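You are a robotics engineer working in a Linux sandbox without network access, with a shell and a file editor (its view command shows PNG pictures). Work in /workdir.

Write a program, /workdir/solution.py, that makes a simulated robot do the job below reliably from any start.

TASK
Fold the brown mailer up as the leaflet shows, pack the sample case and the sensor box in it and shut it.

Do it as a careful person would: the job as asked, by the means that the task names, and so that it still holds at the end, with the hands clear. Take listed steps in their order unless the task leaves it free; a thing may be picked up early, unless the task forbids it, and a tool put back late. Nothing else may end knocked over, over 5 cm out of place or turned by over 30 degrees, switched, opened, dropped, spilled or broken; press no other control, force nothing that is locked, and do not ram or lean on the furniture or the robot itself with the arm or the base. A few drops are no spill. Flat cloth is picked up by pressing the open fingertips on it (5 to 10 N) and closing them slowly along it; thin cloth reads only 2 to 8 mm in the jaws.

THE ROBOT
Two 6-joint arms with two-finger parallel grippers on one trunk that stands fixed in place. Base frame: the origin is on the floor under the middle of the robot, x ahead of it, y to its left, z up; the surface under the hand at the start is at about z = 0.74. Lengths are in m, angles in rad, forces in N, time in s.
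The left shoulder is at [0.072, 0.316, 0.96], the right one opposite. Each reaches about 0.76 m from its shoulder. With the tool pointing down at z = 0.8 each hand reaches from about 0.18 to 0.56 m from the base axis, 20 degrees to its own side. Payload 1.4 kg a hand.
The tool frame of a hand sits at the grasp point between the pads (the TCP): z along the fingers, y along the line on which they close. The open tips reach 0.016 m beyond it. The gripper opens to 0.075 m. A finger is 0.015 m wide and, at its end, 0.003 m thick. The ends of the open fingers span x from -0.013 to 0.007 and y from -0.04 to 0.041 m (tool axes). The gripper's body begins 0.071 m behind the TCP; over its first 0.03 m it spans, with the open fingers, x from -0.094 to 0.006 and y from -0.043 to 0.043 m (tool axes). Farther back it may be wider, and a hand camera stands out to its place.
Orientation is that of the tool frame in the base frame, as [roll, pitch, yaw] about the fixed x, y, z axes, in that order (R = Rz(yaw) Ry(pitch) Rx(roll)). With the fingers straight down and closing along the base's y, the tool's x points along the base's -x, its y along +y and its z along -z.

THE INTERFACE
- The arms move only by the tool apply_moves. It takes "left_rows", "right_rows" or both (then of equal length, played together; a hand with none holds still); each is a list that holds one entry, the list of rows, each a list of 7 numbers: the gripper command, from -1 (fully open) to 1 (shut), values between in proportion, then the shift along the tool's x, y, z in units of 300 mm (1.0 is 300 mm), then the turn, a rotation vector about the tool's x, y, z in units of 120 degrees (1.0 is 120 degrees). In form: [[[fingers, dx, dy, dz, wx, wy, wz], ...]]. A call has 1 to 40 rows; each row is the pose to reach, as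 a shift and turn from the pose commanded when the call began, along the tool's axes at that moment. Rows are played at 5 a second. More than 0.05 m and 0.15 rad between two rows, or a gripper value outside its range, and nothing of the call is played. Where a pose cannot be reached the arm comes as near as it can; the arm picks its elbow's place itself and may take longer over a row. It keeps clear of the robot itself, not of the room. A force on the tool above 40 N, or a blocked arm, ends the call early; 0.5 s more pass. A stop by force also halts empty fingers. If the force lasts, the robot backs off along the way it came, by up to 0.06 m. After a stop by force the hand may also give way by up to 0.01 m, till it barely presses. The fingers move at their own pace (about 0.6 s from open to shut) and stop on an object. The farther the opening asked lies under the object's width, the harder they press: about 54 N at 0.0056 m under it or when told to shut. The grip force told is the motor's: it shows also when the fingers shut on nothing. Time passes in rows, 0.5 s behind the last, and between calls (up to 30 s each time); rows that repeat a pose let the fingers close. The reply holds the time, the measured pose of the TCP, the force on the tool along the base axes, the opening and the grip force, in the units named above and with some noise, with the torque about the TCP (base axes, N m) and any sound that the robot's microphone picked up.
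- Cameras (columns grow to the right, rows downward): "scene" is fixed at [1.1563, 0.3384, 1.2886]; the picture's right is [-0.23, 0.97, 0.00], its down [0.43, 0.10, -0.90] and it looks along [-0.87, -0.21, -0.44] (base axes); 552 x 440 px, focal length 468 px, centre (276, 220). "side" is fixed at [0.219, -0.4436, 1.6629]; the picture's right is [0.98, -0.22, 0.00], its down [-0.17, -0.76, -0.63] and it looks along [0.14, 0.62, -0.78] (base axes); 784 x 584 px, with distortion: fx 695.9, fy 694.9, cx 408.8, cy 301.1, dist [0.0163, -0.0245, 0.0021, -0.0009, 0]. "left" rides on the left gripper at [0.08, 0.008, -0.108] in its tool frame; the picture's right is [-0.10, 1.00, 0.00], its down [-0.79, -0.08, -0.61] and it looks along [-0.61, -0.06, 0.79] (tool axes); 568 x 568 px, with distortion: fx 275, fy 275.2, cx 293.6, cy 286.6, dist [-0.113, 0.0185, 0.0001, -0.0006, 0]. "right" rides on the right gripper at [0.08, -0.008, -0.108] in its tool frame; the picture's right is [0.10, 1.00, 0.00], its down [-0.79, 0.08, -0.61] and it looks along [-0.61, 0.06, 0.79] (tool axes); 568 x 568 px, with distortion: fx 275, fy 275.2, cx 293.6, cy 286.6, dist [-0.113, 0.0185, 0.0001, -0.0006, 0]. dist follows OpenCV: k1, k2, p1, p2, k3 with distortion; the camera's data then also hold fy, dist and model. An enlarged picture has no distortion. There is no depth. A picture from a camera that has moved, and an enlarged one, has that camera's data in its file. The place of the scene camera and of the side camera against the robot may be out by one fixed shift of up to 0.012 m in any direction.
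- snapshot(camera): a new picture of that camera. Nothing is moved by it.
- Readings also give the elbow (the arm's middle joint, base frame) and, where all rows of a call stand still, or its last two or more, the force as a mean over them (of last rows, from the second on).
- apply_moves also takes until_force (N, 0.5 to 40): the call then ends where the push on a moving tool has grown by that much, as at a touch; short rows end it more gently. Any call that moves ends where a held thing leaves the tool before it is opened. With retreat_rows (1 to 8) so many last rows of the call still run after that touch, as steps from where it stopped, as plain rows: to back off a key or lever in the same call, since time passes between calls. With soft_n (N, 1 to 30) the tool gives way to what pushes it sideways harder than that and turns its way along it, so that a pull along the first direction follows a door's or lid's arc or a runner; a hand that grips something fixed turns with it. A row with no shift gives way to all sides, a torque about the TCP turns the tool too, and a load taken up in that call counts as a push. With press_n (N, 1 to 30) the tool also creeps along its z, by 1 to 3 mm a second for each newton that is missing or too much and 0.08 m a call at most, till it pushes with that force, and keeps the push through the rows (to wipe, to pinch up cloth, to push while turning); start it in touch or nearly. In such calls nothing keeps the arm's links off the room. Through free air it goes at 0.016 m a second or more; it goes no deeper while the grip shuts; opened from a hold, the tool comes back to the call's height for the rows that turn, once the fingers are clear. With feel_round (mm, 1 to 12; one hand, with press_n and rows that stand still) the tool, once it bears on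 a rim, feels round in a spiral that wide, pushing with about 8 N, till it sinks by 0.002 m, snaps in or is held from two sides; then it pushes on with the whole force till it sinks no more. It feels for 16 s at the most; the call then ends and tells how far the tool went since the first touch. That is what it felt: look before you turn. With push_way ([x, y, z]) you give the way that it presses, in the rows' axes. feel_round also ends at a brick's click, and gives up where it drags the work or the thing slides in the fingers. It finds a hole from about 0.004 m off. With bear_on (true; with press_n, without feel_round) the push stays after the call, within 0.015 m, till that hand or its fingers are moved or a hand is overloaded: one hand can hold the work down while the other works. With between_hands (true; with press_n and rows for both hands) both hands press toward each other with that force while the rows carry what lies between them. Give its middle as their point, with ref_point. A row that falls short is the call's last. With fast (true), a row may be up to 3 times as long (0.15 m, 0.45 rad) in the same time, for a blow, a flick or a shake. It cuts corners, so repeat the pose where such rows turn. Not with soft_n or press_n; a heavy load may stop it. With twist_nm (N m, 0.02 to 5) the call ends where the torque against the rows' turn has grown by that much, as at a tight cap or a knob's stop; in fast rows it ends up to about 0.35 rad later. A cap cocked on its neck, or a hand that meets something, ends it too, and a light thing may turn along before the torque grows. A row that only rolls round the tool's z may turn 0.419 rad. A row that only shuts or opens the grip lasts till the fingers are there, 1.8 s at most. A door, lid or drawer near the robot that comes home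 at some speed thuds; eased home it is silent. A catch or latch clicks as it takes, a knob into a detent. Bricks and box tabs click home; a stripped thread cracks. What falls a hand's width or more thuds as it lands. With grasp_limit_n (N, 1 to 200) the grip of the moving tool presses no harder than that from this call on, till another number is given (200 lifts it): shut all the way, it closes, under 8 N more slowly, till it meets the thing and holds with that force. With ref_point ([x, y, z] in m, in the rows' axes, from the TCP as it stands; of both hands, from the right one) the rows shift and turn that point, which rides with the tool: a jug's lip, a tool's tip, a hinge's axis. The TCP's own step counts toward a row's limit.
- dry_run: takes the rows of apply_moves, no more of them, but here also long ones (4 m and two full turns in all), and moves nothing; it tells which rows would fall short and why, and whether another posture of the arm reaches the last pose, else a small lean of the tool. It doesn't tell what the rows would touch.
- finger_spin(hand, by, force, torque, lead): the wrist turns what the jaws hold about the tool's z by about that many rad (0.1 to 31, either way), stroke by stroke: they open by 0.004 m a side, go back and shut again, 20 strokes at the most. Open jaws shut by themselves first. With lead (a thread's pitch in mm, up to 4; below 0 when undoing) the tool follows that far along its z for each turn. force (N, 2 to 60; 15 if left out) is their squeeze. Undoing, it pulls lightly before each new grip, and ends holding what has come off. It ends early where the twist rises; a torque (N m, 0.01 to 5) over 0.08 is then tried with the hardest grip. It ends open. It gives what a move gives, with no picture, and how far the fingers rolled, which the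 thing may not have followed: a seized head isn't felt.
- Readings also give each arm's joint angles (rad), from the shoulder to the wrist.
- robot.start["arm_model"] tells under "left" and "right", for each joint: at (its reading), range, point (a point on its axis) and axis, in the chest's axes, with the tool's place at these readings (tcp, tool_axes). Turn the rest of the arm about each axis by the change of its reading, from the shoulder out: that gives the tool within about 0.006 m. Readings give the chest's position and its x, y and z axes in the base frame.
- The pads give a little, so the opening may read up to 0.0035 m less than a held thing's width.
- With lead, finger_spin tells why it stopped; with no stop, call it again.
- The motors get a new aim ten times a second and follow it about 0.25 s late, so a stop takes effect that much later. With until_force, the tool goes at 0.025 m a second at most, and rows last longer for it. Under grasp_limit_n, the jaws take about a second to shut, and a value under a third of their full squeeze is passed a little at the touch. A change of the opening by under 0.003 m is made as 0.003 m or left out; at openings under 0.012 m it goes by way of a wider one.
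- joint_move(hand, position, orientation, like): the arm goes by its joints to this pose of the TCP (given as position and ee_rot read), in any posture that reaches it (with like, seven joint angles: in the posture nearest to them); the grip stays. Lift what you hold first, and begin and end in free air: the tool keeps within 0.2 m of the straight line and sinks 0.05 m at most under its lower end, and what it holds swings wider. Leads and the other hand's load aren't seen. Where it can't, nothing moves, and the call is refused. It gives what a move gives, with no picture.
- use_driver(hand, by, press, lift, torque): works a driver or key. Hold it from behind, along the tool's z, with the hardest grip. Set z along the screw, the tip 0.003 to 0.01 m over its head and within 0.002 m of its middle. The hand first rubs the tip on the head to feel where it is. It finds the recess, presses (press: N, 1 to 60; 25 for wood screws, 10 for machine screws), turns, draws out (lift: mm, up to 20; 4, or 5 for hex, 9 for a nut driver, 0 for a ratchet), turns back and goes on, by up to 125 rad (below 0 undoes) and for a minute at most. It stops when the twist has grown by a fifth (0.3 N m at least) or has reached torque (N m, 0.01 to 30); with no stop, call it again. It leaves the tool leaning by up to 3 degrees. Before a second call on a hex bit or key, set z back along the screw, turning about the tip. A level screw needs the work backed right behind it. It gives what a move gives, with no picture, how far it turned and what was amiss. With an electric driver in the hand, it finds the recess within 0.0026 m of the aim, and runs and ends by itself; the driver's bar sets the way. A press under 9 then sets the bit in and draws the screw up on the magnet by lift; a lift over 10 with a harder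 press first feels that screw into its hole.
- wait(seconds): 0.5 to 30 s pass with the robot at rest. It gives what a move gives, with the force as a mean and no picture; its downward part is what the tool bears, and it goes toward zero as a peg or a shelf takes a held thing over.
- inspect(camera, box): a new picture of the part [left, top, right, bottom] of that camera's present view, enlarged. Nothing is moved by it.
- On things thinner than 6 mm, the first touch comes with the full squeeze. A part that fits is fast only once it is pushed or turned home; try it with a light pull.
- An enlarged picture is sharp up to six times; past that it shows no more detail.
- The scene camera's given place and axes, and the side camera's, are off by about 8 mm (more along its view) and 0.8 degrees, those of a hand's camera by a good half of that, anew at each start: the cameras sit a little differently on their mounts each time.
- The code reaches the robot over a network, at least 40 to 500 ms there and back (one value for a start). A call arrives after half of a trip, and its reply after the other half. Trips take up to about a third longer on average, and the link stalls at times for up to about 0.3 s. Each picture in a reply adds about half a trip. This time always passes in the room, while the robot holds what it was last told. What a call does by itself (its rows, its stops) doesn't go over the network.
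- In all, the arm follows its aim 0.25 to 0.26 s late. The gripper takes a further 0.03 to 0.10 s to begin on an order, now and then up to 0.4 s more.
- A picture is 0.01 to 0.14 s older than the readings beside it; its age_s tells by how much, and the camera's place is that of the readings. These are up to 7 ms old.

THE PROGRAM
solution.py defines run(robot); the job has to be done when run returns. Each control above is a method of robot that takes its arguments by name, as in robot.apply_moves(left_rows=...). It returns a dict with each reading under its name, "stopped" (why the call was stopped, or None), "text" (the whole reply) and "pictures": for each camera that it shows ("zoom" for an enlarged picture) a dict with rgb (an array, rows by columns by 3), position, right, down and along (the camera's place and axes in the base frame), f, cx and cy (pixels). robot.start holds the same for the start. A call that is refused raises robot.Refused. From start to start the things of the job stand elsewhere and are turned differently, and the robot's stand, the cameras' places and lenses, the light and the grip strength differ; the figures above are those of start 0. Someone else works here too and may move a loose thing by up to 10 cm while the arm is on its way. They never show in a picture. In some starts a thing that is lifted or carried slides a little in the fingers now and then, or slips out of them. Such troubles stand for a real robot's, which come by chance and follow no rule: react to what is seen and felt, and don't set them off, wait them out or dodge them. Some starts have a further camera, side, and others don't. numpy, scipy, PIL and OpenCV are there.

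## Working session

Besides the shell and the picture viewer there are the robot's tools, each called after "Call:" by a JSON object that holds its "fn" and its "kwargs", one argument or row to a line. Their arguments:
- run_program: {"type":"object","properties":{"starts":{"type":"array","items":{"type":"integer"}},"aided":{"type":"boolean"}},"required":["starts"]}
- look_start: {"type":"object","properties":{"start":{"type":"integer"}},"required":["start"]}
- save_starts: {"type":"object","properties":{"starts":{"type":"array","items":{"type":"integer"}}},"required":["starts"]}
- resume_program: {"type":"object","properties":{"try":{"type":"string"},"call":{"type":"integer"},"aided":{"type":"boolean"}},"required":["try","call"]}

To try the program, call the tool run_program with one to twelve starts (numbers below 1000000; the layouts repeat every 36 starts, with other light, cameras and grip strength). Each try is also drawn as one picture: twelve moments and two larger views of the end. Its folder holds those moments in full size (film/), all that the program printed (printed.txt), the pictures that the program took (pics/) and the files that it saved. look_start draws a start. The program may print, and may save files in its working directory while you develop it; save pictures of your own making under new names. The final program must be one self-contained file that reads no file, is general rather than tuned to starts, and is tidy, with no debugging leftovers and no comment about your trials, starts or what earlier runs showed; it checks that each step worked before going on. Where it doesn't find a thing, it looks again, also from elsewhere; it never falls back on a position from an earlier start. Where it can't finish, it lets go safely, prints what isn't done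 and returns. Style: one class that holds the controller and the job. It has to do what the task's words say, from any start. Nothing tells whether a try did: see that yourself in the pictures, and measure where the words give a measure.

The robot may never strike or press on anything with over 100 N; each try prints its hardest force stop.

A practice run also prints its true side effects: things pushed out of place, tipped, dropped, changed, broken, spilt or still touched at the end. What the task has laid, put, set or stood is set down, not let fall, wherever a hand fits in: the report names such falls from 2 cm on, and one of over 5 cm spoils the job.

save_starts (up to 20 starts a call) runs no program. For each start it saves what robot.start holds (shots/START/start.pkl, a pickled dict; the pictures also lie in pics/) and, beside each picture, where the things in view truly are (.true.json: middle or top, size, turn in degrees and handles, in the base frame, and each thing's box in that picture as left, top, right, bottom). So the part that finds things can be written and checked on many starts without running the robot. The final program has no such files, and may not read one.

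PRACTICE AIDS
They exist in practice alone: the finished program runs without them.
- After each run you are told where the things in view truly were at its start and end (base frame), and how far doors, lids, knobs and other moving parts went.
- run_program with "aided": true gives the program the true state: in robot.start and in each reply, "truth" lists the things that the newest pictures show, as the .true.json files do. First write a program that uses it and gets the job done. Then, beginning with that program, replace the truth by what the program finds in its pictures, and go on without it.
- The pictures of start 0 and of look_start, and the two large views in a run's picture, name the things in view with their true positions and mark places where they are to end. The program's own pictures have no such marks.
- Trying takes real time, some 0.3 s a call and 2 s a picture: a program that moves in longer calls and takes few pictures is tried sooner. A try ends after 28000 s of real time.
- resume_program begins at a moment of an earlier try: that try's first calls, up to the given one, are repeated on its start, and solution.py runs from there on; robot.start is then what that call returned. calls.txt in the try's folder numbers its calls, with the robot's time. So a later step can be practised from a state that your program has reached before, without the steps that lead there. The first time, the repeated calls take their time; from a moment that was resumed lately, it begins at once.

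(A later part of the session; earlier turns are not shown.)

```bash
cd /workdir; cat src/e_fold.py
```

```text
    # ------------------------------------------------------------ the flat blank

    def holder(self, s, busy, line=0, aside=45):
        """A waypoint for pressing the blank down near a line y = const, with room for the other hand, or None."""
        def pressing(x, y, out, ahead, roll):
            R = lean(about(Z, s * roll) @ -X, ahead, -s * out)
            return pose(R, carried(self.box, (x, y, CARD)) + 7 * np.hypot(*R[:2, 2]) * Z - R @ TIP), 0

        def ways(waypoint):
            return {s: [(pose(p=45 * Z) @ waypoint[0], 0), waypoint, self.strained(s, waypoint, -28 * Z)], -s: busy}

        spots = np.vstack([grid((-80, -45, 0, 45, 80), (-98, -45, 0, 45, 98, 165)), grid((-140, 140), (-40, 0, 40))])
        usual = -aside * s * self.box[1, :2]
        spots = [(x, y, np.linalg.norm(usual - (x, y))) for x, y in spots if abs(y - line) < 95
                 and leeway(self.posture(s, pressing(x, y, 20, 0, 0)[0])) > -0.25]
        variants = sorted(itertools.product(spots, (20, 30, 10, 40, 0), (0, -15, 15, -30), (0, -45, 45)),
                          key=lambda v: v[0][2] / 4 + abs(v[1] - 20) + abs(v[2]) + abs(v[3]) / 3)
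        return self.choose((pressing(x, y, *rest) for (x, y, _), *rest in variants), ways, 30)

    def bear_down(self, s, waypoint, force):
        self.travel(s, (pose(p=25 * Z) @ waypoint[0], 0))
        self.go(s, waypoint, step=6, hold=0)
        self.press(s, -force * Z)

    def ease_off(self, s, height=45):
        if self.push[s].any():
            self.press(s, NO_PUSH, hold=2)
            self.go(s, self.by(s, height * Z), hold=0)

    def prying(self, panel, flip, lean_by):
        """Waypoints of the outer of the open fingers for each phase of creasing an ear or a side wall.

        The finger lifts the card by friction on its end face, about the fold nearest to the edge. Once
        that fold has taken a set, the finger gets under the card and sweeps the whole panel over.
        """
        (hinge, edge, radius, slant, top, *_), out = CREASES[panel], panel[1] * X

        def arc(angle, radius, tilt=5, z=0, knee=0):
            (cos, sin), R = polar(angle), lean(flip * TOWARD_ROBOT, panel[1] * tilt, lean_by)
            point = hinge + knee * out + (radius - knee) * (cos * out + sin * Z) + (z + 5 * abs(R[1, 2])) * Z
            return self.at(point, R, OPEN, TIP + np.sign(R[:, 1] @ out) * OPEN / 2 * Y)

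        lift = [arc(angle, edge, knee=max(0, edge - 66)) for angle in (12, 24, 37, 50)]
        sweep = [arc(angle, radius, slant, 3 + slant / 10) for angle in np.linspace(0, top, 10)]
        return {'hover': [arc(self.value(panel) / 2, edge + 16, z=30)],
                'touch': [arc(0, edge + 12, z=12), arc(0, edge + 9, z=-1), arc(0, edge, z=-1)],
                'ease': [arc(0, edge, z=4)], 'lift': lift[:2], 'bend': lift[2:],
                'sweep': [arc(35, edge + 25), arc(15, edge + 25, slant), arc(0, edge + 15, slant, 8), *sweep],
                'leave': [*sweep[-2:4:-1], arc(50, edge + 15, slant), arc(55, edge + 30, 15, 10)]}

    def plan_crease(self, panel):
        """Hand, its phases and the other hand's hold for creasing a panel where the blank lies, or None."""
        def busy(phases):
            return [*phases['hover'], phases['touch'][-1], *phases['sweep'][1:3], phases['sweep'][-1]]

        hinge = CREASES[panel][0]
        for s in sorted(SIDES, key=lambda t: np.linalg.norm(SHOULDER[t] - carried(self.box, hinge * (1.4, 1, 0)))):
            ways = (self.prying(panel, flip, lean_by) for lean_by in (0, 10, -10, 20, -20, 30, -30) for flip in SIDES)
            phases = self.choose(ways, lambda phases: {s: busy(phases)})
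            held = self.push[-s].any() and abs(self.fingertip(-s)[1] - hinge[1]) < 102
            if phases and held and self.spare({s: busy(phases), -s: [self.by(-s)]}) > 20:
                return s, phases, self.by(-s)
            hold = phases and self.holder(-s, busy(phases), hinge[1])
            if hold:
                return s, phases, hold
        return None

    def creased(self, panel):
        return self.value(panel) > 0.75 * CREASES[panel][-1]

    def pry(self, s, phases, out, force):
        """Lift a flat panel by its edge; tells whether the edge held the finger back to the end."""
        self.go(s, *phases['touch'], step=3, hold=0)
        self.press(s, -force * out - 2 * Z)
        for phase, down, step in (('ease', 0.2, 0.7), ('lift', 0.2, 8), ('bend', 0.55, 8)):
            self.rep(s,phase)
            if self.lag(s) @ out < -11:
                return False
            self.go(s, *phases[phase], push=-force * unit(out + down * Z), step=step, hold=0)
        self.rep(s,'pried')
        return self.lag(s) @ out > -11

    def crease(self, panel):
        """While one hand holds the blank down, lift an ear or a side wall by its edge and bend it over till it stays up."""
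        out, (*_, least, rest) = panel[1] * X, CREASES[panel]
        for force in least + np.array([0, 1.5, 3, 0]):
            if self.creased(panel):
                return
            plan = self.plan_crease(panel)
            if plan is None:
                raise RuntimeError(f'the {panel[0]} is out of reach')
            s, phases, hold = plan
            before = np.linalg.inv(self.box)
            if not (self.push[-s].any() and np.allclose(hold[0], self.aim(-s))):
                for t in SIDES:
                    self.ease_off(t)
                self.approach({s: self.shifted(*phases['hover'], 30 * Z), -s: self.shifted(hold, 25 * Z)})
                self.sight(-s)
                self.bear_down(-s, (self.box @ before @ hold[0], 0), 28)
            self.travel(s, *phases['hover'])
            self.doubt('mailer', NUDGED)
            self.sight(s)
            phases = {name: [(self.box @ before @ T, gap) for T, gap in way] for name, way in phases.items()}
            if self.value(panel) < 10 and not self.pry(s, phases, out, force):
                self.go(s, *phases['hover'], push=NO_PUSH)
                self.sight(s)
            self.go(s, *phases['sweep'][:3], push=NO_PUSH, hold=0)
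            self.rep(s,'set')
            self.go(s, *phases['sweep'][3:], step=10)
            self.rep(s,'swept')
            self.go(s, *phases['leave'], step=15)
            self.expect({panel: rest}, 8)
            if panel in EARS:
                self.doubt(PANELS[panel][0], 1)
            else:
                self.expect(side_wall(panel[1], rest, 9), 5)
            self.sight(s, {}, {panel: rest / 2}, {panel: 5})
        if not self.creased(panel):
            raise RuntimeError(f'the {panel[0]} does not stay up')

    def by_ear(self, ear, lean_by, flip=1, depth=35, along=35):
        """Waypoints, by the angles of the ear and its wall, for a hand that pinches an ear from its free end."""
        wall, s = ear[0].split()[0], ear[1]
        point = s * (105 + depth), (66.5 + along) * (1 if wall == 'back' else -1)
        way = np.array([-s, -1]) * polar(lean_by)

        def pinch(angle, wall_angle=self.value(wall), gap=0, back=0):
            return self.pinching(ear, {wall: wall_angle, ear: angle}, point, way, (0, -flip), gap, back)

        return pinch

    def take(self, s, pinch, *angles, back=45):
        """Close the fingers on a panel, after a look from just short of it."""
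        self.travel(s, pinch(*angles, gap=56, back=back))
        self.doubt('mailer', NUDGED / 2)
        self.sight(s)
        self.go(s, pinch(*angles, gap=56), step=10, hold=0)
        self.go(s, pinch(*angles), hold=4)
        self.rep(s,'pinch')
        self.check_pinch(s)

    def check_pinch(self, s):
        if not 0.8 < self.read_gap(s) < 5:
            raise RuntimeError('the fingers missed the card')

    def release(self, s, waypoint, gap=56, back=45):
        self.go(s, waypoint, step=10, hold=0)
        self.go(s, (waypoint[0], gap), push=NO_PUSH, hold=3)
        self.go(s, self.by(s, back=back))

    def along(self, way, poses):
        """Waypoints that keep their place on the mailer while it goes through poses."""
        return [(pose_ @ np.linalg.inv(self.box) @ T, gap) for (T, gap), pose_ in zip(way, poses)]

    def lies_at(self, x, slack):
        """Whether the mailer lies square before the robot, x away."""
        miss = self.value('mailer') - (x, 0, -90)
        return (abs(np.r_[miss[:2], wrapped(miss[2])]) < slack * np.array([7, 12, 2.5])).all()

    def toward(self, x, count, lateness=1):
        """Poses of the mailer on its way to lying square before the robot, x away."""
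        now = self.value('mailer')
        way = np.array([x - now[0], -now[1], wrapped(-90 - now[2])])
        return [planar(*now + way * (k / count) ** lateness) for k in range(1, count + 1)]

    def haul(self, ways, poses, **options):
        """Take the mailer, which the hands pinch, through poses on the table, and the hands through waypoints on it."""
        self.move({s: self.along(way, poses) for s, way in ways.items()}, **{'step': 14, 'turn': 4, **options})
        self.state[SCENE][:3] = flat(poses[-1])
        self.doubt('mailer', NUDGED * 1.5)

    def plan_haul(self, plan):
        """The ear, hand and pinch that take the blank farthest along a plan, the ear's angle, and how far."""
        offers = []
        for ear in EARS:
            raised = self.value(ear) > 50
            if not raised and (carried(self.box, CREASES[ear][0] + 65 * ear[1] * X)[0] < self.depth - 530
                               or self.plan_crease(ear) is None):
                continue
            for lean_by, angle, flip, s in itertools.product((0, 15, -15, 30, -30), (85, 65, 105), SIDES, SIDES):
                pinch = self.by_ear(ear, lean_by, flip)
                way = [[pinch(angle), pinch(75, gap=56, back=45)], [pinch(angle), pinch(angle, gap=56, back=45)]]
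                count = len([*itertools.takewhile(lambda T: self.spare(
                    {s: self.along(way[T is not plan[0]], [T, T])}) > 15, plan)])
                offers.append((count - (not raised) * min(2, count / 3), ear, s, pinch, angle, count))
                if count == len(plan):
                    break
        offers = [offer for offer in offers if offer[-1] >= min(len(plan), 5)]
        return max(offers, key=by_score)[1:] if offers else None

    def shoves(self, goal):
        """Pushes on the blank's rim, as the fingertip's track and the blank's poses, the most helpful first."""
        offers, items = [], placed(self.scene)
        for x, y, u, v in RIM:
            point, way = np.array([x, y, 0]), -np.array([u, v, 0])
            turn = np.cross(point - PIVOT, way)[2] / 150 ** 2
            step = pose(p=PIVOT) @ planar(*way[:2], np.degrees(turn)) @ pose(p=-PIVOT)
            step = np.linalg.matrix_power(step, int(20 / (1 + (150 * turn) ** 2)))
            poses = [self.box]
            while len(poses) < 7:
                poses.append(poses[-1] @ step)
                outline = carried(poses[-1], OUTLINE)
                if outline[:, 0].max() > self.depth - 5 or min(
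                        from_things(np.c_[outline, np.zeros(len(outline))], items)[len(PANELS):]) < 12:
                    break
                track = np.array([carried(self.box, point - 20 * way), *[carried(T, point - 5 * way) for T in poses]])
                if sample(self.table, table_cell(track)).min() > 15 and len(poses) > 2:
                    offers.append((np.square(outline - carried(goal, OUTLINE)).mean(), track, poses[-1]))
        return [offer[1:] for offer in sorted(offers, key=by_score)]

    def shove(self, goal):
        """Push the blank some way toward a pose with the shut fingertips, which trail on the table."""
        for track, after in self.shoves(goal):
            def trailing(s, tilt, roll):
                R = lean(about(Z, roll) @ unit(SHOULDER[s] - track[0]), *tilt * unit(track[-1] - track[0])[:2])
                return s, [(pose(R, point + 7 * np.hypot(*R[:2, 2]) * Z - R @ TIP), 0) for point in track]

            variants = itertools.starmap(trailing, itertools.product(SIDES, (12, 24), (0, 60, -60)))
            s, way = self.choose(variants, lambda variant: dict([variant])) or (None, None)
            if way and self.headroom(s, self.posture(s, pose(p=30 * Z) @ way[0][0]), 0) > 15:
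                break
        else:
            raise RuntimeError('the blank is out of reach')
        self.retire(-s)
        self.bear_down(s, way[0], 2.5)
        self.rep(s,'down')
        self.go(s, *way[1:], step=7)
        self.rep(s,'shoved')
        self.ease_off(s)
        self.retire(s)
        place, _ = self.search('blank', [self.shoot(t) for t in SIDES], flat(after), (70, 70, 25))
        self.believe('mailer', place, (10, 10, 3))
        for t in SIDES:
            self.sight(t)

    def place_blank(self, slack=1):
        """Bring the flat blank before the robot with its lid pointing away, leading it by a raised ear."""
        goal = np.array([self.flat_x, 0, -90])
        for _ in range(16):
            if self.lies_at(self.flat_x, slack):
                return
            slack = 1
            self.tell=False
            plan = self.slide_plan(goal)
            for t in SIDES:
                self.ease_off(t)
            offer = self.plan_haul(plan)
            if offer is None:
                self.note('shove',self.value('mailer'))
                self.shove(plan[:7][-1])
                continue
            ear, s, pinch, angle, count = offer
            self.tell=True; self.note('haul',ear,s,angle,count,len(self.slide_plan(goal)))
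            self.crease(ear)
            for t in SIDES:
                self.ease_off(t)
            self.retire(-s)
            self.take(s, pinch, 75)
            self.go(s, pinch(angle), hold=0)
            self.haul({s: [pinch(angle)] * count}, self.slide_plan(goal)[:count], hold=2)
            self.rep(s,'hauled')
            self.release(s, pinch(angle))
            self.doubt(ear, 5)
            self.sight(s)
        raise RuntimeError('the blank does not come into place')

    def crease_blank(self):
        """Place the blank, and crease its ears and side walls."""
        self.place_blank()
        for panel in (*EARS, ('outer', RIGHT), ('outer', LEFT)):
            if not self.creased(panel):
                self.place_blank(3)
                self.crease(panel)
        for s in SIDES:
            self.ease_off(s)
```

```bash
cd /workdir; cat src/a_base.py
```

```text
"""Fold the brown mailer, pack the sample case and the sensor box in it, and shut it.

Lengths are in mm and z counts from the table top. Hinge angles, yaws and leans are in degrees.
The mailer's frame lies in the middle of its floor, x to the right and y toward the lid.
A side s is +1 for the right hand or the mailer's right half, and -1 for the left.
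"""
import itertools
import operator
import re

import cv2
import numpy as np

RIGHT, LEFT = 1, -1
SIDES = (RIGHT, LEFT)
NAME = {RIGHT: 'right', LEFT: 'left'}
TABLE = 740.0
X, Y, Z = np.eye(3)
by_score = operator.itemgetter(0)


# ---------------------------------------------------------------- poses

def unit(v):
    v = np.asarray(v, float)
    return v / np.linalg.norm(v, axis=-1, keepdims=True)


def spin(vector):
    """Rotation matrix of a rotation vector (rad)."""
    return cv2.Rodrigues(np.asarray(vector, float))[0]


def about(axis, degrees):
    return spin(np.radians(degrees) * np.asarray(axis, float))


def spin_of(R):
    """Rotation vector (rad) of a rotation matrix."""
    v = np.array([R[2, 1] - R[1, 2], R[0, 2] - R[2, 0], R[1, 0] - R[0, 1]]) / 2
    return v if np.trace(R) > 2.999999 else cv2.Rodrigues(np.ascontiguousarray(R))[0].ravel()


def pose(R=np.eye(3), p=(0, 0, 0)):
    T = np.eye(4)
    T[:3, :3], T[:3, 3] = R, p
    return T


def planar(x, y, yaw, z=0):
    return pose(about(Z, yaw), (x, y, z))


def flat(T):
    """The x, y and yaw of a pose."""
    return np.r_[T[:2, 3], np.degrees(np.arctan2(T[1, 0], T[0, 0]))]


def carried(T, points):
    return np.asarray(points, float) @ T[:3, :3].T + T[:3, 3]


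def between(A, B):
    """Shift and rotation vector from pose A to pose B, in A's axes."""
    return np.r_[A[:3, :3].T @ (B[:3, 3] - A[:3, 3]), spin_of(A[:3, :3].T @ B[:3, :3])]


def stepped(T, step):
    return T @ pose(spin(step[3:]), step[:3])


def frame(z, x):
    """Tool axes with the fingers along z and the camera's side as near to x as can be."""
    z = unit(z)
    x = unit(np.asarray(x, float) - z * (z @ np.asarray(x)))
    return np.column_stack([x, np.cross(z, x), z])


def lean(camera, to_x=0, to_y=0):
    """Tool axes for fingers that point down, with the wrist leaning toward +x and +y."""
    return frame(-np.r_[np.tan(np.radians([to_x, to_y])), 1], camera)


def polar(degrees):
    return np.array([np.cos(np.radians(degrees)), np.sin(np.radians(degrees))])


def grid(*ranges):
    return np.array(list(itertools.product(*ranges)), float)


def wrapped(degrees, period=360):
    return (degrees + period / 2) % period - period / 2


# ---------------------------------------------------------------- the arms

JOINT_LOW = np.array([-2.583, -1.536, 0.035, -1.536, 0.035, -2.059])
JOINT_HIGH = np.array([3.019, 2.059, 3.054, 1.536, 3.107, 2.059])
JOINT_ZERO = np.array([0, 0, np.pi / 2, 0, np.pi / 2, 0])
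JOINT_POINTS = np.array([[0, 0, 0], [20, 0, 0], [20, 0, 264], [265, 0, 324], [339, 0, 324], [339, 0, 324]])
SHOULDER = {s: np.array([60, -300 * s, 960 - TABLE]) for s in SIDES}
STIFFNESS = np.array([80, 80, 80, 10, 10, 10.0])
FRICTION = np.radians([0.28, 1.25, 0.85, 0.7, 0.75, 0.68])
OPEN = 75.0
TIP = np.array([0, 0, 16.0])

# What the motors do not read, as mean and spread: joint offsets, sag per N m, backlash, shift and
# turn of the shoulder, link lengths, shift and turn of the camera on its mount.
FLAW_MEAN = np.r_[0, 0.015, 0, 0.02, 0, 0, 0, 0.0003, 0.0002, 0.01, 0.006, 0,
                  np.radians([0.19, 0.08, 0.05, 0.08, 0.15, 0.12]), 5, 0, -4, 0, -0.023, 0, -2, -1, -3, 0, np.zeros(6)]
FLAW_SPREAD = np.r_[0.012, 0.015, 0.015, 0.045, 0.04, 0.05, 1e-5, 6e-4, 6e-4, 0.002, 0.002, 1e-5,
                    [7e-4] * 6, [7] * 3, [0.005] * 3, [2.5] * 4, [3.2] * 3, [0.006] * 3]


def forward(s, q):
    """Tool pose, and the point and axis of each joint, at joint angles q."""
    T, points, axes = pose(p=SHOULDER[s]), [], []
    for point, axis, angle in zip(JOINT_POINTS, (s * Z, Y, Y, Y, -s * Z, s * X), q - JOINT_ZERO):
        points.append(carried(T, point))
        axes.append(T[:3, :3] @ axis)
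        R = spin(axis * angle)
        T = T @ pose(R, point - R @ point)
    return T @ pose(np.column_stack([-Z, Y, X]), [505.3, 0, 280]), np.array(points), np.array(axes)


def inverse(s, T):
    """Joint angles for a tool pose, limits unheeded; beyond its reach the arm comes out straight."""
    wrist = carried(T, [-44, 0, -166.3]) - SHOULDER[s]
    azimuth = np.arctan2(wrist[1], wrist[0])
    R = spin(-azimuth * Z) @ T[:3, :3]
    swing, pitch = np.arcsin(np.clip(R[1, 2], -1, 1)), np.arctan2(-R[2, 2], R[0, 2])
    out, up = np.hypot(*wrist[:2]) - 20 - 74 * np.cos(pitch), wrist[2] + 74 * np.sin(pitch)
    span = np.hypot(out, up)
    upper = np.arctan2(out, up) - np.arccos(np.clip((264 ** 2 + span ** 2 - 245 ** 2 - 60 ** 2) / (528 * span), -1, 1))
    fore = np.arctan2(264 * np.cos(upper) - up, out - 264 * np.sin(upper)) + np.arctan2(60, 245)
    x = (spin(pitch * Y) @ spin(swing * Z)).T @ R[:, 0]
    return np.array([s * azimuth, upper, fore - upper + np.pi / 2, pitch - fore, np.pi / 2 - s * swing,
                     s * np.arctan2(x[1], -x[2])])


def leeway(q):
    """Distance (rad) of the joint angles from their limits, and of the elbow from straight."""
    return min((q - JOINT_LOW).min(), (JOINT_HIGH - q).min(), (q[2] - 0.4) / 2)


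def torques(points, axes, at, force):
    return np.cross(axes, at - points) @ force / 1000


def actual(s, flaws, q, heading, push):
    """Where the tool truly is when the motors read q, last went along `heading` and push with a force."""
    T, points, axes = forward(s, q)
    masses = np.array([1.47, 0.98, 0.46, 0.35, 0.6])
    centres = np.array([points[1:3].mean(0), points[2:4].mean(0), points[4], points[4], carried(T, [-44, 0, -100])])
    levers = np.cross(axes[:, None], centres - points[:, None])[..., 2] * np.triu(np.ones((6, 6)))[:, 1:]
    load = -9.81e-3 * levers @ masses - torques(points, axes, T[:3, 3], push)
    T, points, axes = forward(s, q + flaws[:6] + flaws[6:12] * load - flaws[12:18] * heading)
    T[:3, 3] += flaws[24:28] @ np.vstack([unit(np.diff(points[1:5], axis=0)), axes[1]]) - SHOULDER[s]
    return pose(spin(flaws[21:24]), SHOULDER[s] + flaws[18:21]) @ T


HAND_BALLS = np.array([*np.linspace([-44, 0, -100, 29], [-44, 0, -180, 30], 5), [-86, 0, -98, 16],
                       *[[x, y, -76, 15] for x in (-84, -58, -32, -7) for y in (-30, -10, 10, 30)],
                       *np.linspace([0, 0, -124, 6], [64, 0, -124, 6], 5), [84, 0, -122, 18]])
FINGER_BALLS = np.array([[0, 1.5, 13, 3.5], [-4, 2, 4, 5], [-1, 4, -10, 7], [-18, 4, -10, 7], [-3, 7, -28, 9],
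                         [-20, 7, -28, 9], [-37, 7, -28, 9], [-6, 12, -53, 13], [-30, 12, -53, 13],
                         [-55, 12, -53, 13], [-84, 12, -60, 13]])
BEAM_BALLS = grid((50, 115), range(-360, 361, 40), [835 - TABLE], [50])
LINK_BALLS, WRIST_BALLS = 15, 20


def balls(s, q, gap):
    """The arm as balls (x, y, z, radius), from the shoulder to the fingers."""
    T, (_, shoulder, elbow, wrist, swivel, _), (_, pin, *_) = forward(s, q)
    ahead, neck = spin(pin * np.arctan2(60, 245)) @ unit(wrist - elbow), unit(swivel - wrist)
    over, out = np.cross(ahead, pin), np.cross(neck, pin)
    arm = [*np.linspace(np.r_[shoulder, 40], np.r_[elbow, 35], 7), np.r_[elbow + 18 * pin, 40],
           np.r_[elbow - 18 * pin, 40], np.r_[elbow + 55 * over + 40 * ahead, 42],
           *np.linspace(np.r_[elbow + 60 * over + 80 * ahead, 30], np.r_[wrist - 40 * ahead, 30], 5),
           np.r_[wrist + 8 * pin, 37], np.r_[wrist - 8 * pin, 37], np.r_[wrist + 20 * neck + 50 * out, 30],
           np.r_[swivel + 55 * out, 34], np.r_[swivel + 80 * out, 34]]
    finger = FINGER_BALLS + [0, gap / 2, 0, 0]
    hand = np.vstack([HAND_BALLS, finger, finger * [1, -1, 1, 1]])
    return np.vstack([arm, np.c_[carried(T, hand[:, :3]), hand[:, 3]]])


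def apart(A, B):
    return np.linalg.norm(A[:, None, :3] - B[:, :3], axis=2) - A[:, 3:] - B[:, 3]


def from_body(s, arm):
    """Room between an arm's wrist and hand and the robot's beam and its own upper arm."""
    outer = arm[LINK_BALLS:]
    d = np.c_[outer[:, 0] - 160, abs(outer[:, 1]) - 450, abs(outer[:, 2] + TABLE - 835) - 42]
    beam = np.linalg.norm(np.maximum(d, 0), axis=1) + np.minimum(d.max(1), 0) - outer[:, 3]
    own = np.vstack([arm[:5], np.r_[SHOULDER[s] - 70 * Z, 50], np.r_[SHOULDER[s] - 30 * Z, 50]])
    return min(beam.min(), apart(own, arm[WRIST_BALLS:]).min())


def from_arm(A, B):
    """Room between two arms; the links must keep farther off than the hands."""
    room = apart(A, B)
    room[:LINK_BALLS] -= 30
    room[LINK_BALLS:, :LINK_BALLS] -= 30
    return room.min()


# ---------------------------------------------------------------- the mailer and its contents

def blank():
    """The panels as (parent, point on the hinge, direction away from it, outline), lying flat."""
    def whole(half):
        return half + [(-x, y) for x, y in half[::-1] if x]

    panels = {
        'floor': (None, (0, 0), (0, 1), whole([(108.3, -66.5), (108.3, 66.5)])),
        'front': ('floor', (0, -66.5), (0, -1), whole([(105, -66.5), (105, -130), (10, -130), (7.2, -122.5),
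                                                       (0, -119.5)])),
        'back': ('floor', (0, 66.5), (0, 1), whole([(105, 66.5), (105, 131.4)])),
        'lid': ('back', (0, 131.4), (0, 1), whole([(97, 131.4), (97, 261.3)])),
        'flap': ('lid', (0, 261.3), (0, 1), whole([(92.3, 261.3), (92.3, 299), (90.5, 308), (84, 316), (72, 319.5)]))}
    ear = [(105, 69), (163, 69.5), (167, 73.5), (167, 112), (141.5, 126), (105, 127.5)]
    inner = [(180, 63.3), (242, 60.3), (242, 47), (245, 46), (245, 24), (242, 23)]
    for s in SIDES:
        for name, parent, hinge, outline in (
                ('front ear', 'front', 105, [(x, -y) for x, y in ear]), ('back ear', 'back', 105, ear),
                ('outer', 'floor', 108.3, [(108.3, 67.3), (173.2, 67.3), (173.2, -67.3), (108.3, -67.3)]),
                ('ridge', ('outer', s), 173.2, [(173.2, 63.3), (180, 63.3), (180, -63.3), (173.2, -63.3)]),
                ('inner', ('ridge', s), 180, inner + [(x, -y) for x, y in inner[::-1]]),
                ('wing', 'lid', 97, [(97, 133), (117, 139.5), (135, 160), (152.5, 188), (152.5, 234.5), (97, 253.5)])):
            panels[name, s] = (parent, (s * hinge, 0), (s, 0), [(s * x, y) for x, y in outline])
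    return panels


CARD = 3.0
PANELS = blank()
HINGES = list(PANELS)[1:]
ITEMS = {'sample case': (120, 56, 15.0), 'sensor box': (100, 45, 20.0)}
BODIES = [*PANELS, *ITEMS]
# The scene is one vector: the mailer's x, y and yaw, its hinge angles, and each item's x, y, yaw and z.
SLOT = {'mailer': slice(0, 3), **{h: 3 + i for i, h in enumerate(HINGES)},
        **{item: slice(3 + len(HINGES) + 4 * i, 7 + len(HINGES) + 4 * i) for i, item in enumerate(ITEMS)}}
SCENE_SIZE = 3 + len(HINGES) + 4 * len(ITEMS)


def folded(name, angles):
    """Pose of a panel in the mailer's frame at the given hinge angles (flat where none is given)."""
    parent = PANELS[name][0]
    return np.eye(4) if parent is None else folded(parent, angles) @ hinged(name, angles.get(name, 0))


def lineage(body):
    """A body and the panels that it hangs on."""
    return [body, *lineage(PANELS[body][0])] if body in HINGES else [body]


def side_wall(s, outer, fold):
    """Hinge angles of a side wall whose ridge and inner half are folded alike."""
    return {('outer', s): outer, ('ridge', s): fold, ('inner', s): fold}


def hinged(name, angle):
    _, (x, y), (u, v), _ = PANELS[name]
    R, pivot = about((v, -u, 0), angle), np.array([x, y, CARD / 2])
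    return pose(R, pivot - R @ pivot)


def placed(scene):
    """Poses of all bodies in the base frame."""
    poses = {'floor': planar(*scene[:3])}
    for name in HINGES:
        poses[name] = poses[PANELS[name][0]] @ hinged(name, scene[SLOT[name]])
    return np.array([*poses.values(), *[planar(*scene[SLOT[item]]) for item in ITEMS]])


def solids():
    """Each body as a convex set of planes, and points along its edges (body, point, way, shift to the other face)."""
    planes, edges = np.tile([0, 0, 1, -1e3], (len(BODIES), 14, 1)), []

    def trace(body, corners, z, across):
        for a, b in zip(corners[:-1], corners[1:]):
            n = int(round(np.linalg.norm(b - a) / 5))
            edges.extend([body, *(a + (b - a) * (k + 0.5) / n), z, *unit(b - a), 0, across] for k in range(n))

    for body, name in enumerate(BODIES):
        if name in ITEMS:
            outline, height = np.array([[1, 1], [-1, 1], [-1, -1], [1, -1]]) * ITEMS[name][:2] / 2, ITEMS[name][2]
        else:
            outline, height = np.array(PANELS[name][3], float), CARD
        hull = cv2.convexHull(outline.astype('f4'))[:, 0].astype(float)
        normals = unit((np.roll(hull, -1, 0) - hull) @ [[0, -1], [1, 0]])
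        planes[body, :len(hull) + 2] = [[0, 0, -1, 0], [0, 0, 1, -height],
                                        *np.c_[normals, 0 * hull[:, 0], -(normals * hull).sum(1)]]
        for z in (0, height):
            trace(body, np.vstack([outline, outline[:1]]), z, height - 2 * z)
        if name in HINGES:
            _, point, away, _ = PANELS[name]
            trace(body, outline[abs((outline - point) @ away) < 0.1] + np.multiply(away, CARD / 2), CARD, -CARD)
    return planes, np.array(edges)


PLANES, EDGES = solids()
OUTLINE = EDGES[(EDGES[:, 0] < len(PANELS)) & (EDGES[:, 3] == 0), 1:4][::4]
PIVOT = np.array([0, 60, 0])
RIM = np.array([(s * x, y, s * u, v) for s in SIDES for x, y, u, v in (
    (40, -130, 0, -1), (85, -130, 0, -1), (220, -61, 0, -1), (245, -35, 1, 0), (245, 35, 1, 0), (220, 61, 0, 1),
    (152.5, 210, 1, 0), (92.3, 285, 1, 0), (55, 319.5, 0, 1))])
WINGS = [('wing', s) for s in SIDES]
TOP = ['lid', 'flap', *WINGS]
EARS = [(name, s) for s in SIDES for name in ('back ear', 'front ear')]
TRAY = {'front': 89.3, 'back': 89.3, **dict.fromkeys(EARS, 89.6),
        **{(name, s): angle for s in SIDES for name, angle in (('outer', 89.6), ('ridge', 94), ('inner', 86))}}
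FOLDS = [*[[{name: angle} for angle in range(0, 91, 18)] for name in ('front', 'back')],
         *[[side_wall(s, *angles) for angles in ((0, 0), (23, 0), (48, 9), (48, 27), (48, 54), (90, 90))] for s in SIDES],
         *[[{name: angle} for angle in range(0, 91, 18)] for name in TOP + EARS]]
# Panels that are creased while the blank lies flat: a point on the hinge, how far out the edge is,
# the radius, tilt and end of the finger's sweep, the push on the edge, and the angle that the panel springs back to.
CREASES = {(name, s): (np.array([s * x, y, 0]), *stroke) for s in SIDES for name, x, y, stroke in (
    ('back ear', 105, 92, (62, 48, 25, 135, 6.5, 66)), ('front ear', 105, -92, (62, 48, 25, 135, 6.5, 66)),
    ('outer', 108, 0, (134, 108, 40, 115, 8, 48)))}


def footprint(item, T):
    """The x and y of the corners of an item at a pose, and of the middles of its long sides."""
    return carried(T, grid((-1, 0, 1), (-1, 1), [0]) * ITEMS[item] / 2)[:, :2]


def from_things(arm, poses):
    """Room between the balls of an arm and each body."""
    local = np.einsum('bij,bni->bnj', poses[:, :3, :3], arm[:, :3] - poses[:, None, :3, 3])
    d = local @ PLANES[..., :3].transpose(0, 2, 1) + PLANES[:, None, :, 3]
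    faces, rim = d[..., :2].max(2), d[..., 2:].max(2)
    return (np.hypot(np.maximum(faces, 0), np.maximum(rim, 0)) - arm[:, 3]).min(1)
```

```bash
cd /workdir; cat src/c_ctl.py
```

```text
# ---------------------------------------------------------------- the robot at work

FLAWS = {RIGHT: slice(0, 34), LEFT: slice(34, 68)}
SCENE = slice(68, 68 + SCENE_SIZE)
TOWARD_ROBOT = -Y
NO_PUSH = np.zeros(3)
MOST_TORQUE = 11.0
NUDGED, SHOVED = np.array([4, 4, 1.5]), np.array([20, 20, 5])


class Packer:
    """Drives the two arms, tracks the mailer through the hand cameras and does the job."""

    def __init__(self, robot):
        self.robot, self.reply = robot, robot.start
        self.state = np.r_[FLAW_MEAN, FLAW_MEAN, np.zeros(SCENE_SIZE)]
        self.cov = np.diag(np.r_[FLAW_SPREAD, FLAW_SPREAD, np.full(SCENE_SIZE, 0.01)] ** 2)
        self.sent = {s: self.read_pose(s) for s in SIDES}
        self.mount = {s: np.linalg.inv(self.sent[s]) @ mounted(self.reply['pictures'][NAME[s]]) for s in SIDES}
        self.joints = {s: self.read_joints(s) for s in SIDES}
        self.gap = {s: self.read_gap(s) for s in SIDES}
        self.heading = {s: np.zeros(6) for s in SIDES}
        self.push = {s: NO_PUSH for s in SIDES}
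        self.trim = {s: np.zeros(3) for s in SIDES}
        self.adrift, self.locked, self.grey, self.heard, self.lid_down = set(), set(), {}, '', False
        for item in ITEMS:
            self.forget(item)

    # ------------------------------------------------------------ readings and what is believed

    def read_pose(self, s):
        roll, pitch, yaw = self.reply[NAME[s] + '_ee_rot']
        return pose(spin(yaw * Z) @ spin(pitch * Y) @ spin(roll * X),
                    1000 * np.array(self.reply[NAME[s] + '_position']) - TABLE * Z)

    def read_joints(self, s):
        return np.delete(self.reply[NAME[s] + '_joint angles'], 2)

    def read_gap(self, s):
        return np.clip(1000 * self.reply[NAME[s] + '_finger_gap'], 0, OPEN)

    def stance(self, s):
        """An arm's joint readings, the way that they last went, and the hand's push."""
        q = self.read_joints(s)
        return q, np.tanh((inverse(s, self.sent[s]) - q) / 0.004), self.push[s]

    def tool(self, s):
        """Where the tool is."""
        return actual(s, self.state[FLAWS[s]], *self.stance(s))

    def aim(self, s):
        """Where the tool is meant to be."""
        return pose(p=-self.trim[s]) @ actual(s, self.state[FLAWS[s]], self.joints[s], self.heading[s], self.push[s])

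    def fingertip(self, s):
        """Where the point between the fingertips is, in the mailer's frame."""
        return carried(np.linalg.inv(self.box) @ self.tool(s), TIP)

    def lag(self, s):
        """How far the fingertips are from where they are meant to be, in the mailer's axes."""
        return self.fingertip(s) - carried(np.linalg.inv(self.box) @ self.aim(s), TIP)

    def camera(self, picture, flaws=None):
        """Where the camera was when it took a picture."""
        s = picture['hand']
        flaws = self.state[FLAWS[s]] if flaws is None else flaws
        return actual(s, flaws, *picture['stance']) @ stepped(self.mount[s], flaws[28:])

    @property
    def scene(self):
        return self.state[SCENE]

    @property
    def box(self):
        return planar(*self.scene[:3])

    def value(self, name):
        return self.scene[SLOT[name]].copy()

    def believe(self, name, value, spread):
        """Start afresh on a hinge angle or a thing's place."""
        index = np.atleast_1d(np.arange(len(self.state))[SCENE][SLOT[name]])
        self.cov[index] = self.cov[:, index] = 0
        self.state[index], self.cov[index, index] = value, np.square(spread)

    def doubt(self, name, spread):
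        index = np.arange(len(self.state))[SCENE][SLOT[name]]
        self.cov[index, index] += np.square(spread)

    def expect(self, angles, spread=7):
        for name, angle in angles.items():
            self.believe(name, angle, spread)

    def forget(self, item):
        self.believe(item, (-2000, 0, 0, -2000), 0.01)

    # ------------------------------------------------------------ moving

    def posture(self, s, T, heading=np.zeros(6), push=NO_PUSH):
        """The joint readings at which the tool truly has pose T."""
        asked = T
        for _ in range(2):
            q = inverse(s, asked)
            asked = forward(s, q)[0] @ np.linalg.inv(actual(s, self.state[FLAWS[s]], q, heading, push)) @ T
        return inverse(s, asked)

    def strained(self, s, waypoint, push):
        """The waypoint at which the motors must aim for the hand to push with a force at the given one."""
        q = self.posture(s, waypoint[0])
        T, points, axes = forward(s, q)
        q = q + torques(points, axes, T[:3, 3], push) / STIFFNESS
        return actual(s, self.state[FLAWS[s]], q, np.zeros(6), NO_PUSH), waypoint[1]

    def room(self, s, q, gap):
        """Least room between an arm at joint angles q and the robot."""
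        arm = balls(s, q, gap)
        return min(from_body(s, arm), from_arm(arm, balls(-s, self.joints[-s], self.gap[-s])))

    def reachable(self, s, T, gap, slack=0.04):
        q = self.posture(s, T)
        return leeway(q) > slack and self.room(s, q, gap) > 14

    def spare(self, ways):
        """Least room that the hands have at their waypoints: to the joints' limits, the robot and each other."""
        arms, least = {s: [] for s in SIDES}, np.inf
        for s, way in ways.items():
            for T, gap in way:
                q = self.posture(s, T)
                arms[s].append(balls(s, q, gap))
                least = min(least, 300 * leeway(q), from_body(s, arms[s][-1]))
                if least < 0:
                    return least
        return min([least, *itertools.starmap(from_arm, itertools.product(*arms.values()))])

    def choose(self, variants, ways, enough=24):
        """The first variant whose waypoints have room enough, else the roomiest, else None."""
        best, most = None, 6
        for variant in variants:
            spare = self.spare(ways(variant))
            if spare > most:
                best, most = variant, spare
            if most > enough:
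                break
        self.note('choose',most) if most<15 and best is not None and self.tell else 0
        return best

    def headroom(self, s, q, gap):
        """Least room between an arm and anything known."""
        arm = balls(s, q, gap)
        arm[:, :3] = carried(actual(s, self.state[FLAWS[s]], q, np.zeros(6), NO_PUSH) @ np.linalg.inv(forward(s, q)[0]),
                             arm[:, :3])
        return min(self.room(s, q, gap), (arm[:, 2] - arm[:, 3]).min(), from_things(arm, placed(self.scene)).min())

    def move(self, ways, push=None, step=20, turn=5, hold=1, late=False, **options):
        """Lead the hands through their waypoints (tool pose, gap), `step` mm and `turn` degrees a row at most.

        The joints are soft, so each row is sent ahead of its pose by the joints' friction and by
        what makes the hand push with the force (N, in the mailer's axes) given for it. The push builds
        up at once, or else late on the way.
        """
        count, here = max(map(len, ways.values())), {s: self.aim(s) for s in ways}
        paths = {s: [] for s in ways}
        for k in range(count):
            goals = {s: way[min(k, len(way) - 1)] for s, way in ways.items()}
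            legs = {s: between(here[s], goals[s][0]) for s in ways}
            n = int(max(max(np.linalg.norm(d[:3]) / step, np.degrees(np.linalg.norm(d[3:])) / turn)
                        for d in legs.values())) + 1
            for s, (T, gap) in goals.items():
                paths[s] += [(stepped(here[s], legs[s] * j / n), gap) for j in range(1, n + 1)]
                here[s] = T
        rows = {s: [] for s in ways}
        for s, path in paths.items():
            before = self.push[s]
            after = self.box[:3, :3] @ push[s] if push and push.get(s) is not None else before
            nominal, points, axes = forward(s, self.posture(s, path[-1][0]))
            after = after / max(1, abs(torques(points, axes, nominal[:3, 3], after)).max() / MOST_TORQUE)
            for k, (T, gap) in enumerate(path + path[-1:] * hold):
                share = ((k + 1) / len(path)) ** 3 if late else (k + 1) / min(3, len(path) + hold)
                self.push[s] = before + (after - before) * min(1, share)
                q = self.posture(s, pose(p=self.trim[s]) @ T, self.heading[s], self.push[s])
                q = np.clip(q, JOINT_LOW + 0.01, JOINT_HIGH - 0.01)
                self.heading[s] = np.clip(self.heading[s] + (q - self.joints[s]) / 0.004, -1, 1)
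                self.joints[s] = q
                nominal, points, axes = forward(s, q)
                q = q + self.heading[s] * FRICTION + torques(points, axes, nominal[:3, 3], self.push[s]) / STIFFNESS
                rows[s].append((forward(s, np.clip(q, JOINT_LOW + 0.008, JOINT_HIGH - 0.008))[0], gap))
        self.play(rows, options)

    def slack(self, s):
        """Whether a hand that was sent far beyond what it presses on has stopped pressing."""
        return (np.linalg.norm(self.push[s]) > 17 and np.linalg.norm(self.reply[NAME[s] + '_force']) < 10
                and np.linalg.norm(between(self.sent[s], self.read_pose(s))[:3]) > 60)

    def play(self, rows, options):
        """Send poses as rows, split as the robot asks.

        A call ends where the fingers come off something, which makes both hands go slack; they then go on.
        """
        rows = {s: list(way) for s, way in rows.items()}
        while rows[min(rows)]:
            here, batch, done = dict(self.sent), {s: [] for s in rows}, []
            for k in range(len(rows[min(rows)])):
                legs = {s: between(here[s], way[k][0]) for s, way in rows.items()}
                n = int(max(max(np.linalg.norm(d[:3]) / 48, np.linalg.norm(d[3:]) / 0.145) for d in legs.values())) + 1
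                if len(done) + n > 40:
                    break
                done += [k] * (n - 1) + [k + 1]
                for s, way in rows.items():
                    for j in range(1, n + 1):
                        d = between(self.sent[s], stepped(here[s], legs[s] * j / n))
                        batch[s].append(np.r_[1 - 2 * way[k][1] / OPEN, d[:3] / 300, d[3:] / np.radians(120)].tolist())
                    here[s] = way[k][0]
            self.reply = self.robot.apply_moves(**{NAME[s] + '_rows': [batch[s]] for s in rows}, **options)
            text, stopped = self.reply['text'], self.reply['stopped']
            self.heard += ''.join(re.findall('heard:.*', text))
            row = re.search(r'stopped in row (\d+)', text)
            played = max(1, done[min(int(row[1]), len(done)) - 1]) if stopped and row else done[-1]
            for s, way in rows.items():
                self.sent[s], self.gap[s] = here[s], way[played - 1][1]
                del way[:min(played, len(way) - 1) if stopped else played]
                if f'{NAME[s]} hand out of reach' in text:
                    self.adrift.add(s)
            options = {}
            if not stopped and any(map(self.slack, SIDES)):
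                stopped, self.adrift = 'it gave way', set(SIDES)
            if stopped:
                wanted, self.sent = self.sent, {s: self.read_pose(s) for s in SIDES}
                if 'left the tool' not in text:
                    self.joints, self.push = {s: self.read_joints(s) for s in SIDES}, dict.fromkeys(SIDES, NO_PUSH)
                    raise RuntimeError('a hand met something: ' + str(stopped))
                rows = {s: rows.get(s) or [(wanted[s], self.gap[s])] * len(rows[-s]) for s in SIDES}

    def go(self, s, *way, push=None, **options):
        self.move({s: way}, {s: push}, **options)

    def at(self, point, R, gap, tip=TIP):
        """The waypoint that has the tool's point `tip` at a point of the mailer's frame, with the tool's axes R."""
        return self.box @ pose(R, np.asarray(point, float) - R @ tip), gap

    def pinching(self, panel, angles, point, way, camera, gap=0, back=0):
        """The waypoint with the fingertips either side of a point of a panel, the fingers along `way` in its plane."""
        T = folded(panel, angles)
        R = T[:3, :3] @ frame((*way, 0), (*camera, 0))
        return self.at(carried(T, (*point, CARD / 2)) - back * R[:, 2], R, gap)

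    def shifted(self, waypoint, shift, back=0):
        """A waypoint shifted in the mailer's axes, and drawn back along the fingers."""
        return pose(p=self.box[:3, :3] @ shift) @ waypoint[0] @ pose(p=-back * Z), waypoint[1]

    def by(self, s, shift=(0, 0, 0), gap=None, back=0):
        return self.shifted((self.aim(s), self.gap[s] if gap is None else gap), shift, back)

    def settle(self, s, axes=(1, 1, 1)):
        """Make up for what friction has left of the way to the present waypoint."""
        for _ in range(3):
            lag, waypoint = self.lag(s) * axes, self.by(s)
            if np.linalg.norm(lag) > 1.3:
                self.trim[s] = np.clip(self.trim[s] - self.box[:3, :3] @ lag, -8, 8)
                self.go(s, waypoint, hold=2)

    def press(self, s, push, hold=3):
        self.go(s, self.by(s), push=push, hold=hold)

    def grip(self, s, gap, hold=3, push=None, **options):
        self.go(s, self.by(s, gap=gap), push=push, hold=hold, **options)

    def route(self, s, goal, gap):
        """Joint angles along the roomiest short way to a posture, and the room that it lacks."""
        start, wide = self.joints[s], max(gap, self.gap[s])
        wanted = min(18, self.headroom(s, start, wide) - 2, self.headroom(s, goal, wide) - 2)
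        rest = self.posture(s, self.rest(s)[0])

        def raised(q, height):
            q = np.clip(inverse(s, pose(p=height * Z) @ forward(s, q)[0]), JOINT_LOW + 0.03, JOINT_HIGH - 0.03)
            return q if leeway(q) > 0 else rest

        tried = []
        for vias in ([], [raised(start, 50)], [raised(goal, 50)], [raised(start, 60), raised(goal, 60)],
                     [raised(start, 130), raised(goal, 130)], [rest], [raised(start, 70), rest, raised(goal, 70)]):
            stops = [start, *vias, goal]
            path = [q for a, b in zip(stops[:-1], stops[1:])
                    for q in np.linspace(a, b, int(abs((b - a) * [15, 15, 15, 11, 11, 9]).max()) + 2)[1:]]
            tried.append((path, max(0, wanted - min(self.headroom(s, q, wide) for q in path))))
            if not tried[-1][1]:
                break
        return min(tried, key=lambda entry: entry[1])

    def travel(self, s, waypoint, *then, step=45, **options):
        """Go through free air to a waypoint, and straight on through any further ones."""
        (T, gap), self.trim[s] = waypoint, np.zeros(3)
        path, _ = self.route(s, np.clip(self.posture(s, T), JOINT_LOW + 0.01, JOINT_HIGH - 0.01), gap)
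        way = [(actual(s, self.state[FLAWS[s]], q, np.zeros(6), NO_PUSH), gap) for q in path[:-1]]
        self.go(s, *way, waypoint, *then, push=NO_PUSH, step=step, turn=8, **options)
        if s in self.adrift:
            self.aim_anew(s)

    def aim_anew(self, s):
        """After a pose that it could not reach, tell the robot outright where the hand belongs."""
        R, p = self.sent[s][:3, :3], self.sent[s][:3, 3]
        angles = np.arctan2(R[2, 1], R[2, 2]), -np.arcsin(R[2, 0]), np.arctan2(R[1, 0], R[0, 0])
        try:
            self.reply = self.robot.joint_move(hand=NAME[s], position=((p + TABLE * Z) / 1000).tolist(),
                                               orientation=list(map(float, angles)))
            self.adrift.remove(s)
        except self.robot.Refused:
            self.sent[s] = self.read_pose(s)

    def approach(self, goals):
        """Take both hands through free air to their waypoints, one after the other."""
        def room(s):
            return self.room(s, self.posture(s, goals[s][0]), goals[s][1])

        first = max(SIDES, key=room)
        if room(first) < 20:
            self.retire(-first)
        for s in (first, -first):
            self.travel(s, goals[s])

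    def viewpoint(self, s, eye, target, roll=0, gap=OPEN):
        """The waypoint at which the hand's camera is at `eye` and has `target` in the free part of its picture."""
        sight = np.subtract(target, eye)
        R = frame(sight, about(Z, roll) @ ((SHOULDER[s] - eye) * [1, 1, 0])) @ about(Y, 12)
        return pose(R, eye - R @ self.mount[s][:3, 3]), gap

    def rest(self, s, gap=OPEN):
        return self.viewpoint(s, np.array([290, -330 * s, 330]), (390, -190 * s, 0), gap=gap)

    def retire(self, s):
        self.travel(s, self.rest(s, self.gap[s]))

    # ------------------------------------------------------------ looking

    def shoot(self, s):
        """A picture from a hand's camera, with the arms masked out."""
        picture = dict(self.robot.snapshot(camera=NAME[s])['pictures'][NAME[s]], hand=s, stance=self.stance(s))
        if s not in self.grey:
            light = picture['rgb'][::3, ::3].reshape(-1, 3) + 40.0
            self.grey[s] = np.median(np.log(light[:, :2] / light[:, 1:]), 0).astype('f4')
        arms = []
        for t in SIDES:
            arms.append(balls(t, self.read_joints(t), self.read_gap(t)))
            arms[-1][:, :3] = carried(self.tool(t) @ np.linalg.inv(self.read_pose(t)), arms[-1][:, :3])
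        develop(picture, self.camera(picture), np.vstack([*arms, BEAM_BALLS]), self.grey[s])
        colours(picture, self.camera(picture))
        return picture

    def views(self, pictures):
        return [(picture, self.camera(picture)) for picture in pictures]

    def sensitivity(self, s, measure):
        """How a measure, given as a function of one arm's flaws, changes with the whole state."""
        flaws, slope = self.state[FLAWS[s]], np.zeros((len(measure(self.state[FLAWS[s]])), len(self.state)))
        slope[:, FLAWS[s]] = np.transpose([(measure(flaws + d) - measure(flaws - d)) / (2 * d.sum())
                                           for d in np.diag(FLAW_SPREAD / 10)])
        return slope

    def uncertainty(self, picture):
        """How a picture's camera and the scene depend on the state, and their covariance."""
        camera = self.camera(picture)
        slope = np.vstack([self.sensitivity(picture['hand'], lambda flaws: between(camera, self.camera(picture, flaws))),
                           np.eye(len(self.state))[SCENE]])
        wobble = np.r_[[0.8] * 3, [0.004] * 3, np.zeros(SCENE_SIZE)] * (1 + np.linalg.norm(picture['stance'][2]) / 8)
        return slope, slope @ self.cov @ slope.T + np.diag(wobble ** 2)

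    def guessed(self, angles):
        scene = self.scene.copy()
        scene[[SLOT[name] for name in angles]] = list(angles.values())
        return scene

    def refold(self, pictures, places):
        """Try the mailer at some places, then each loose fold at all its angles, and keep what fits the pictures best."""
        def fitted(guess, place=None):
            scene = self.guessed(guess)
            scene[:3] = scene[:3] if place is None else place
            scores, changes, *_ = zip(*[fit(picture, camera, scene, doubt) for picture, camera, doubt in views])
            index = [0, 1, 2, *[SLOT[name] for name in guess]]
            scene[index] += np.mean(changes, 0)[6:][index]
            return sum(scores), scene

        self.expect({name: self.value(name) for name in HINGES if name not in self.locked}, 6)
        self.believe('mailer', self.value('mailer'), SHOVED / 2)
        views = [(picture, self.camera(picture), self.uncertainty(picture)[1]) for picture in pictures]
        self.state[SCENE] = max((fitted({}, place) for place in places), key=by_score)[1]
        for guesses in 2 * [guesses for guesses in FOLDS if not self.locked & set(guesses[0])]:
            kept, scene = fitted({name: self.value(name) for name in guesses[0]})
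            self.state[SCENE] = max((kept + 3, scene), *map(fitted, guesses), key=by_score)[1]

    def look(self, s, *guesses, picture=None):
        """Fit the scene to a new picture, starting from each guess at some angles, and take up what it tells.

        Gives for each body the share of its edges found, or None where too little of it was in view.
        """
        def fitted(guess, moved):
            scene, wider = self.guessed(guess), doubt.copy()
            wider[6:9, 6:9] += moved * np.diag(np.square(SHOVED))
            score, *result = fit(picture, camera, scene, wider)
            return score - moved * (4 + 0.1 * abs(score)), guess, moved, scene, wider, *result

        picture = picture or self.shoot(s)
        loose = [name for name in HINGES if 10 < self.value(name) < 82]
        for name in loose:
            self.doubt(name, 4)
        camera, (slope, doubt) = self.camera(picture), self.uncertainty(picture)
        best = max(itertools.starmap(fitted, itertools.product(guesses or [{}], (False, True))), key=by_score)
        for name in loose:
            part = np.array([name in lineage(body) for body in BODIES])
            if best[-2][part].sum() > 8 and best[-2][part] @ best[-1][part] < 0.45 * best[-2][part].sum():
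                score, guess, moved, scene, *_ = best
                others = [fitted({**guess, name: scene[SLOT[name]] + turn}, moved) for turn in (-28, -14, 14, 28)]
                best = max([best, *[other for other in others if other[0] > score + 4
                                    and other[-2][part] @ other[-1][part] > 0.6 * max(other[-2][part].sum(), 8)]], key=by_score)
        _, _, moved, scene, doubt, change, left, shown, quality = best
        found = shown @ quality / max(shown.sum(), 1)
        if found > 0.45:
            self.doubt('mailer', moved * SHOVED)
            gain = self.cov @ np.linalg.solve(doubt, slope).T
            self.state[SCENE] = scene
            self.state += gain @ change
            self.cov -= gain @ (doubt - left) @ gain.T
            self.cov = (self.cov + self.cov.T) / 2
        seen = {name: share if amount > 6 and found > 0.45 else None for name, amount, share in zip(BODIES, shown, quality)}
        seen['mailer'] = shown[:len(PANELS)] @ quality[:len(PANELS)] / max(shown[:len(PANELS)].sum(), 25)
        return seen

    def find_fingertips(self, s, picture):
        """Learn how the camera sits on the hand from where the open fingertips show."""
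        found = 0
        for finger in SIDES:
            tip = np.array([[6, finger * (self.read_gap(s) / 2 + 1.2), 15.7]])

            def pixel(flaws):
                return pixels(picture, stepped(self.mount[s], flaws[28:]), tip)[0]

            expected = pixel(self.state[FLAWS[s]])
            seen = apex(picture, expected)
            if seen is not None:
                slope = self.sensitivity(s, pixel)
                spread = slope @ self.cov @ slope.T + 0.7 ** 2 * np.eye(2)
                if (seen - expected) @ np.linalg.solve(spread, seen - expected) < 25:
                    gain = self.cov @ np.linalg.solve(spread, slope).T
                    self.state += gain @ (seen - expected)
                    self.cov -= gain @ spread @ gain.T
                    found += 1
        return found
```

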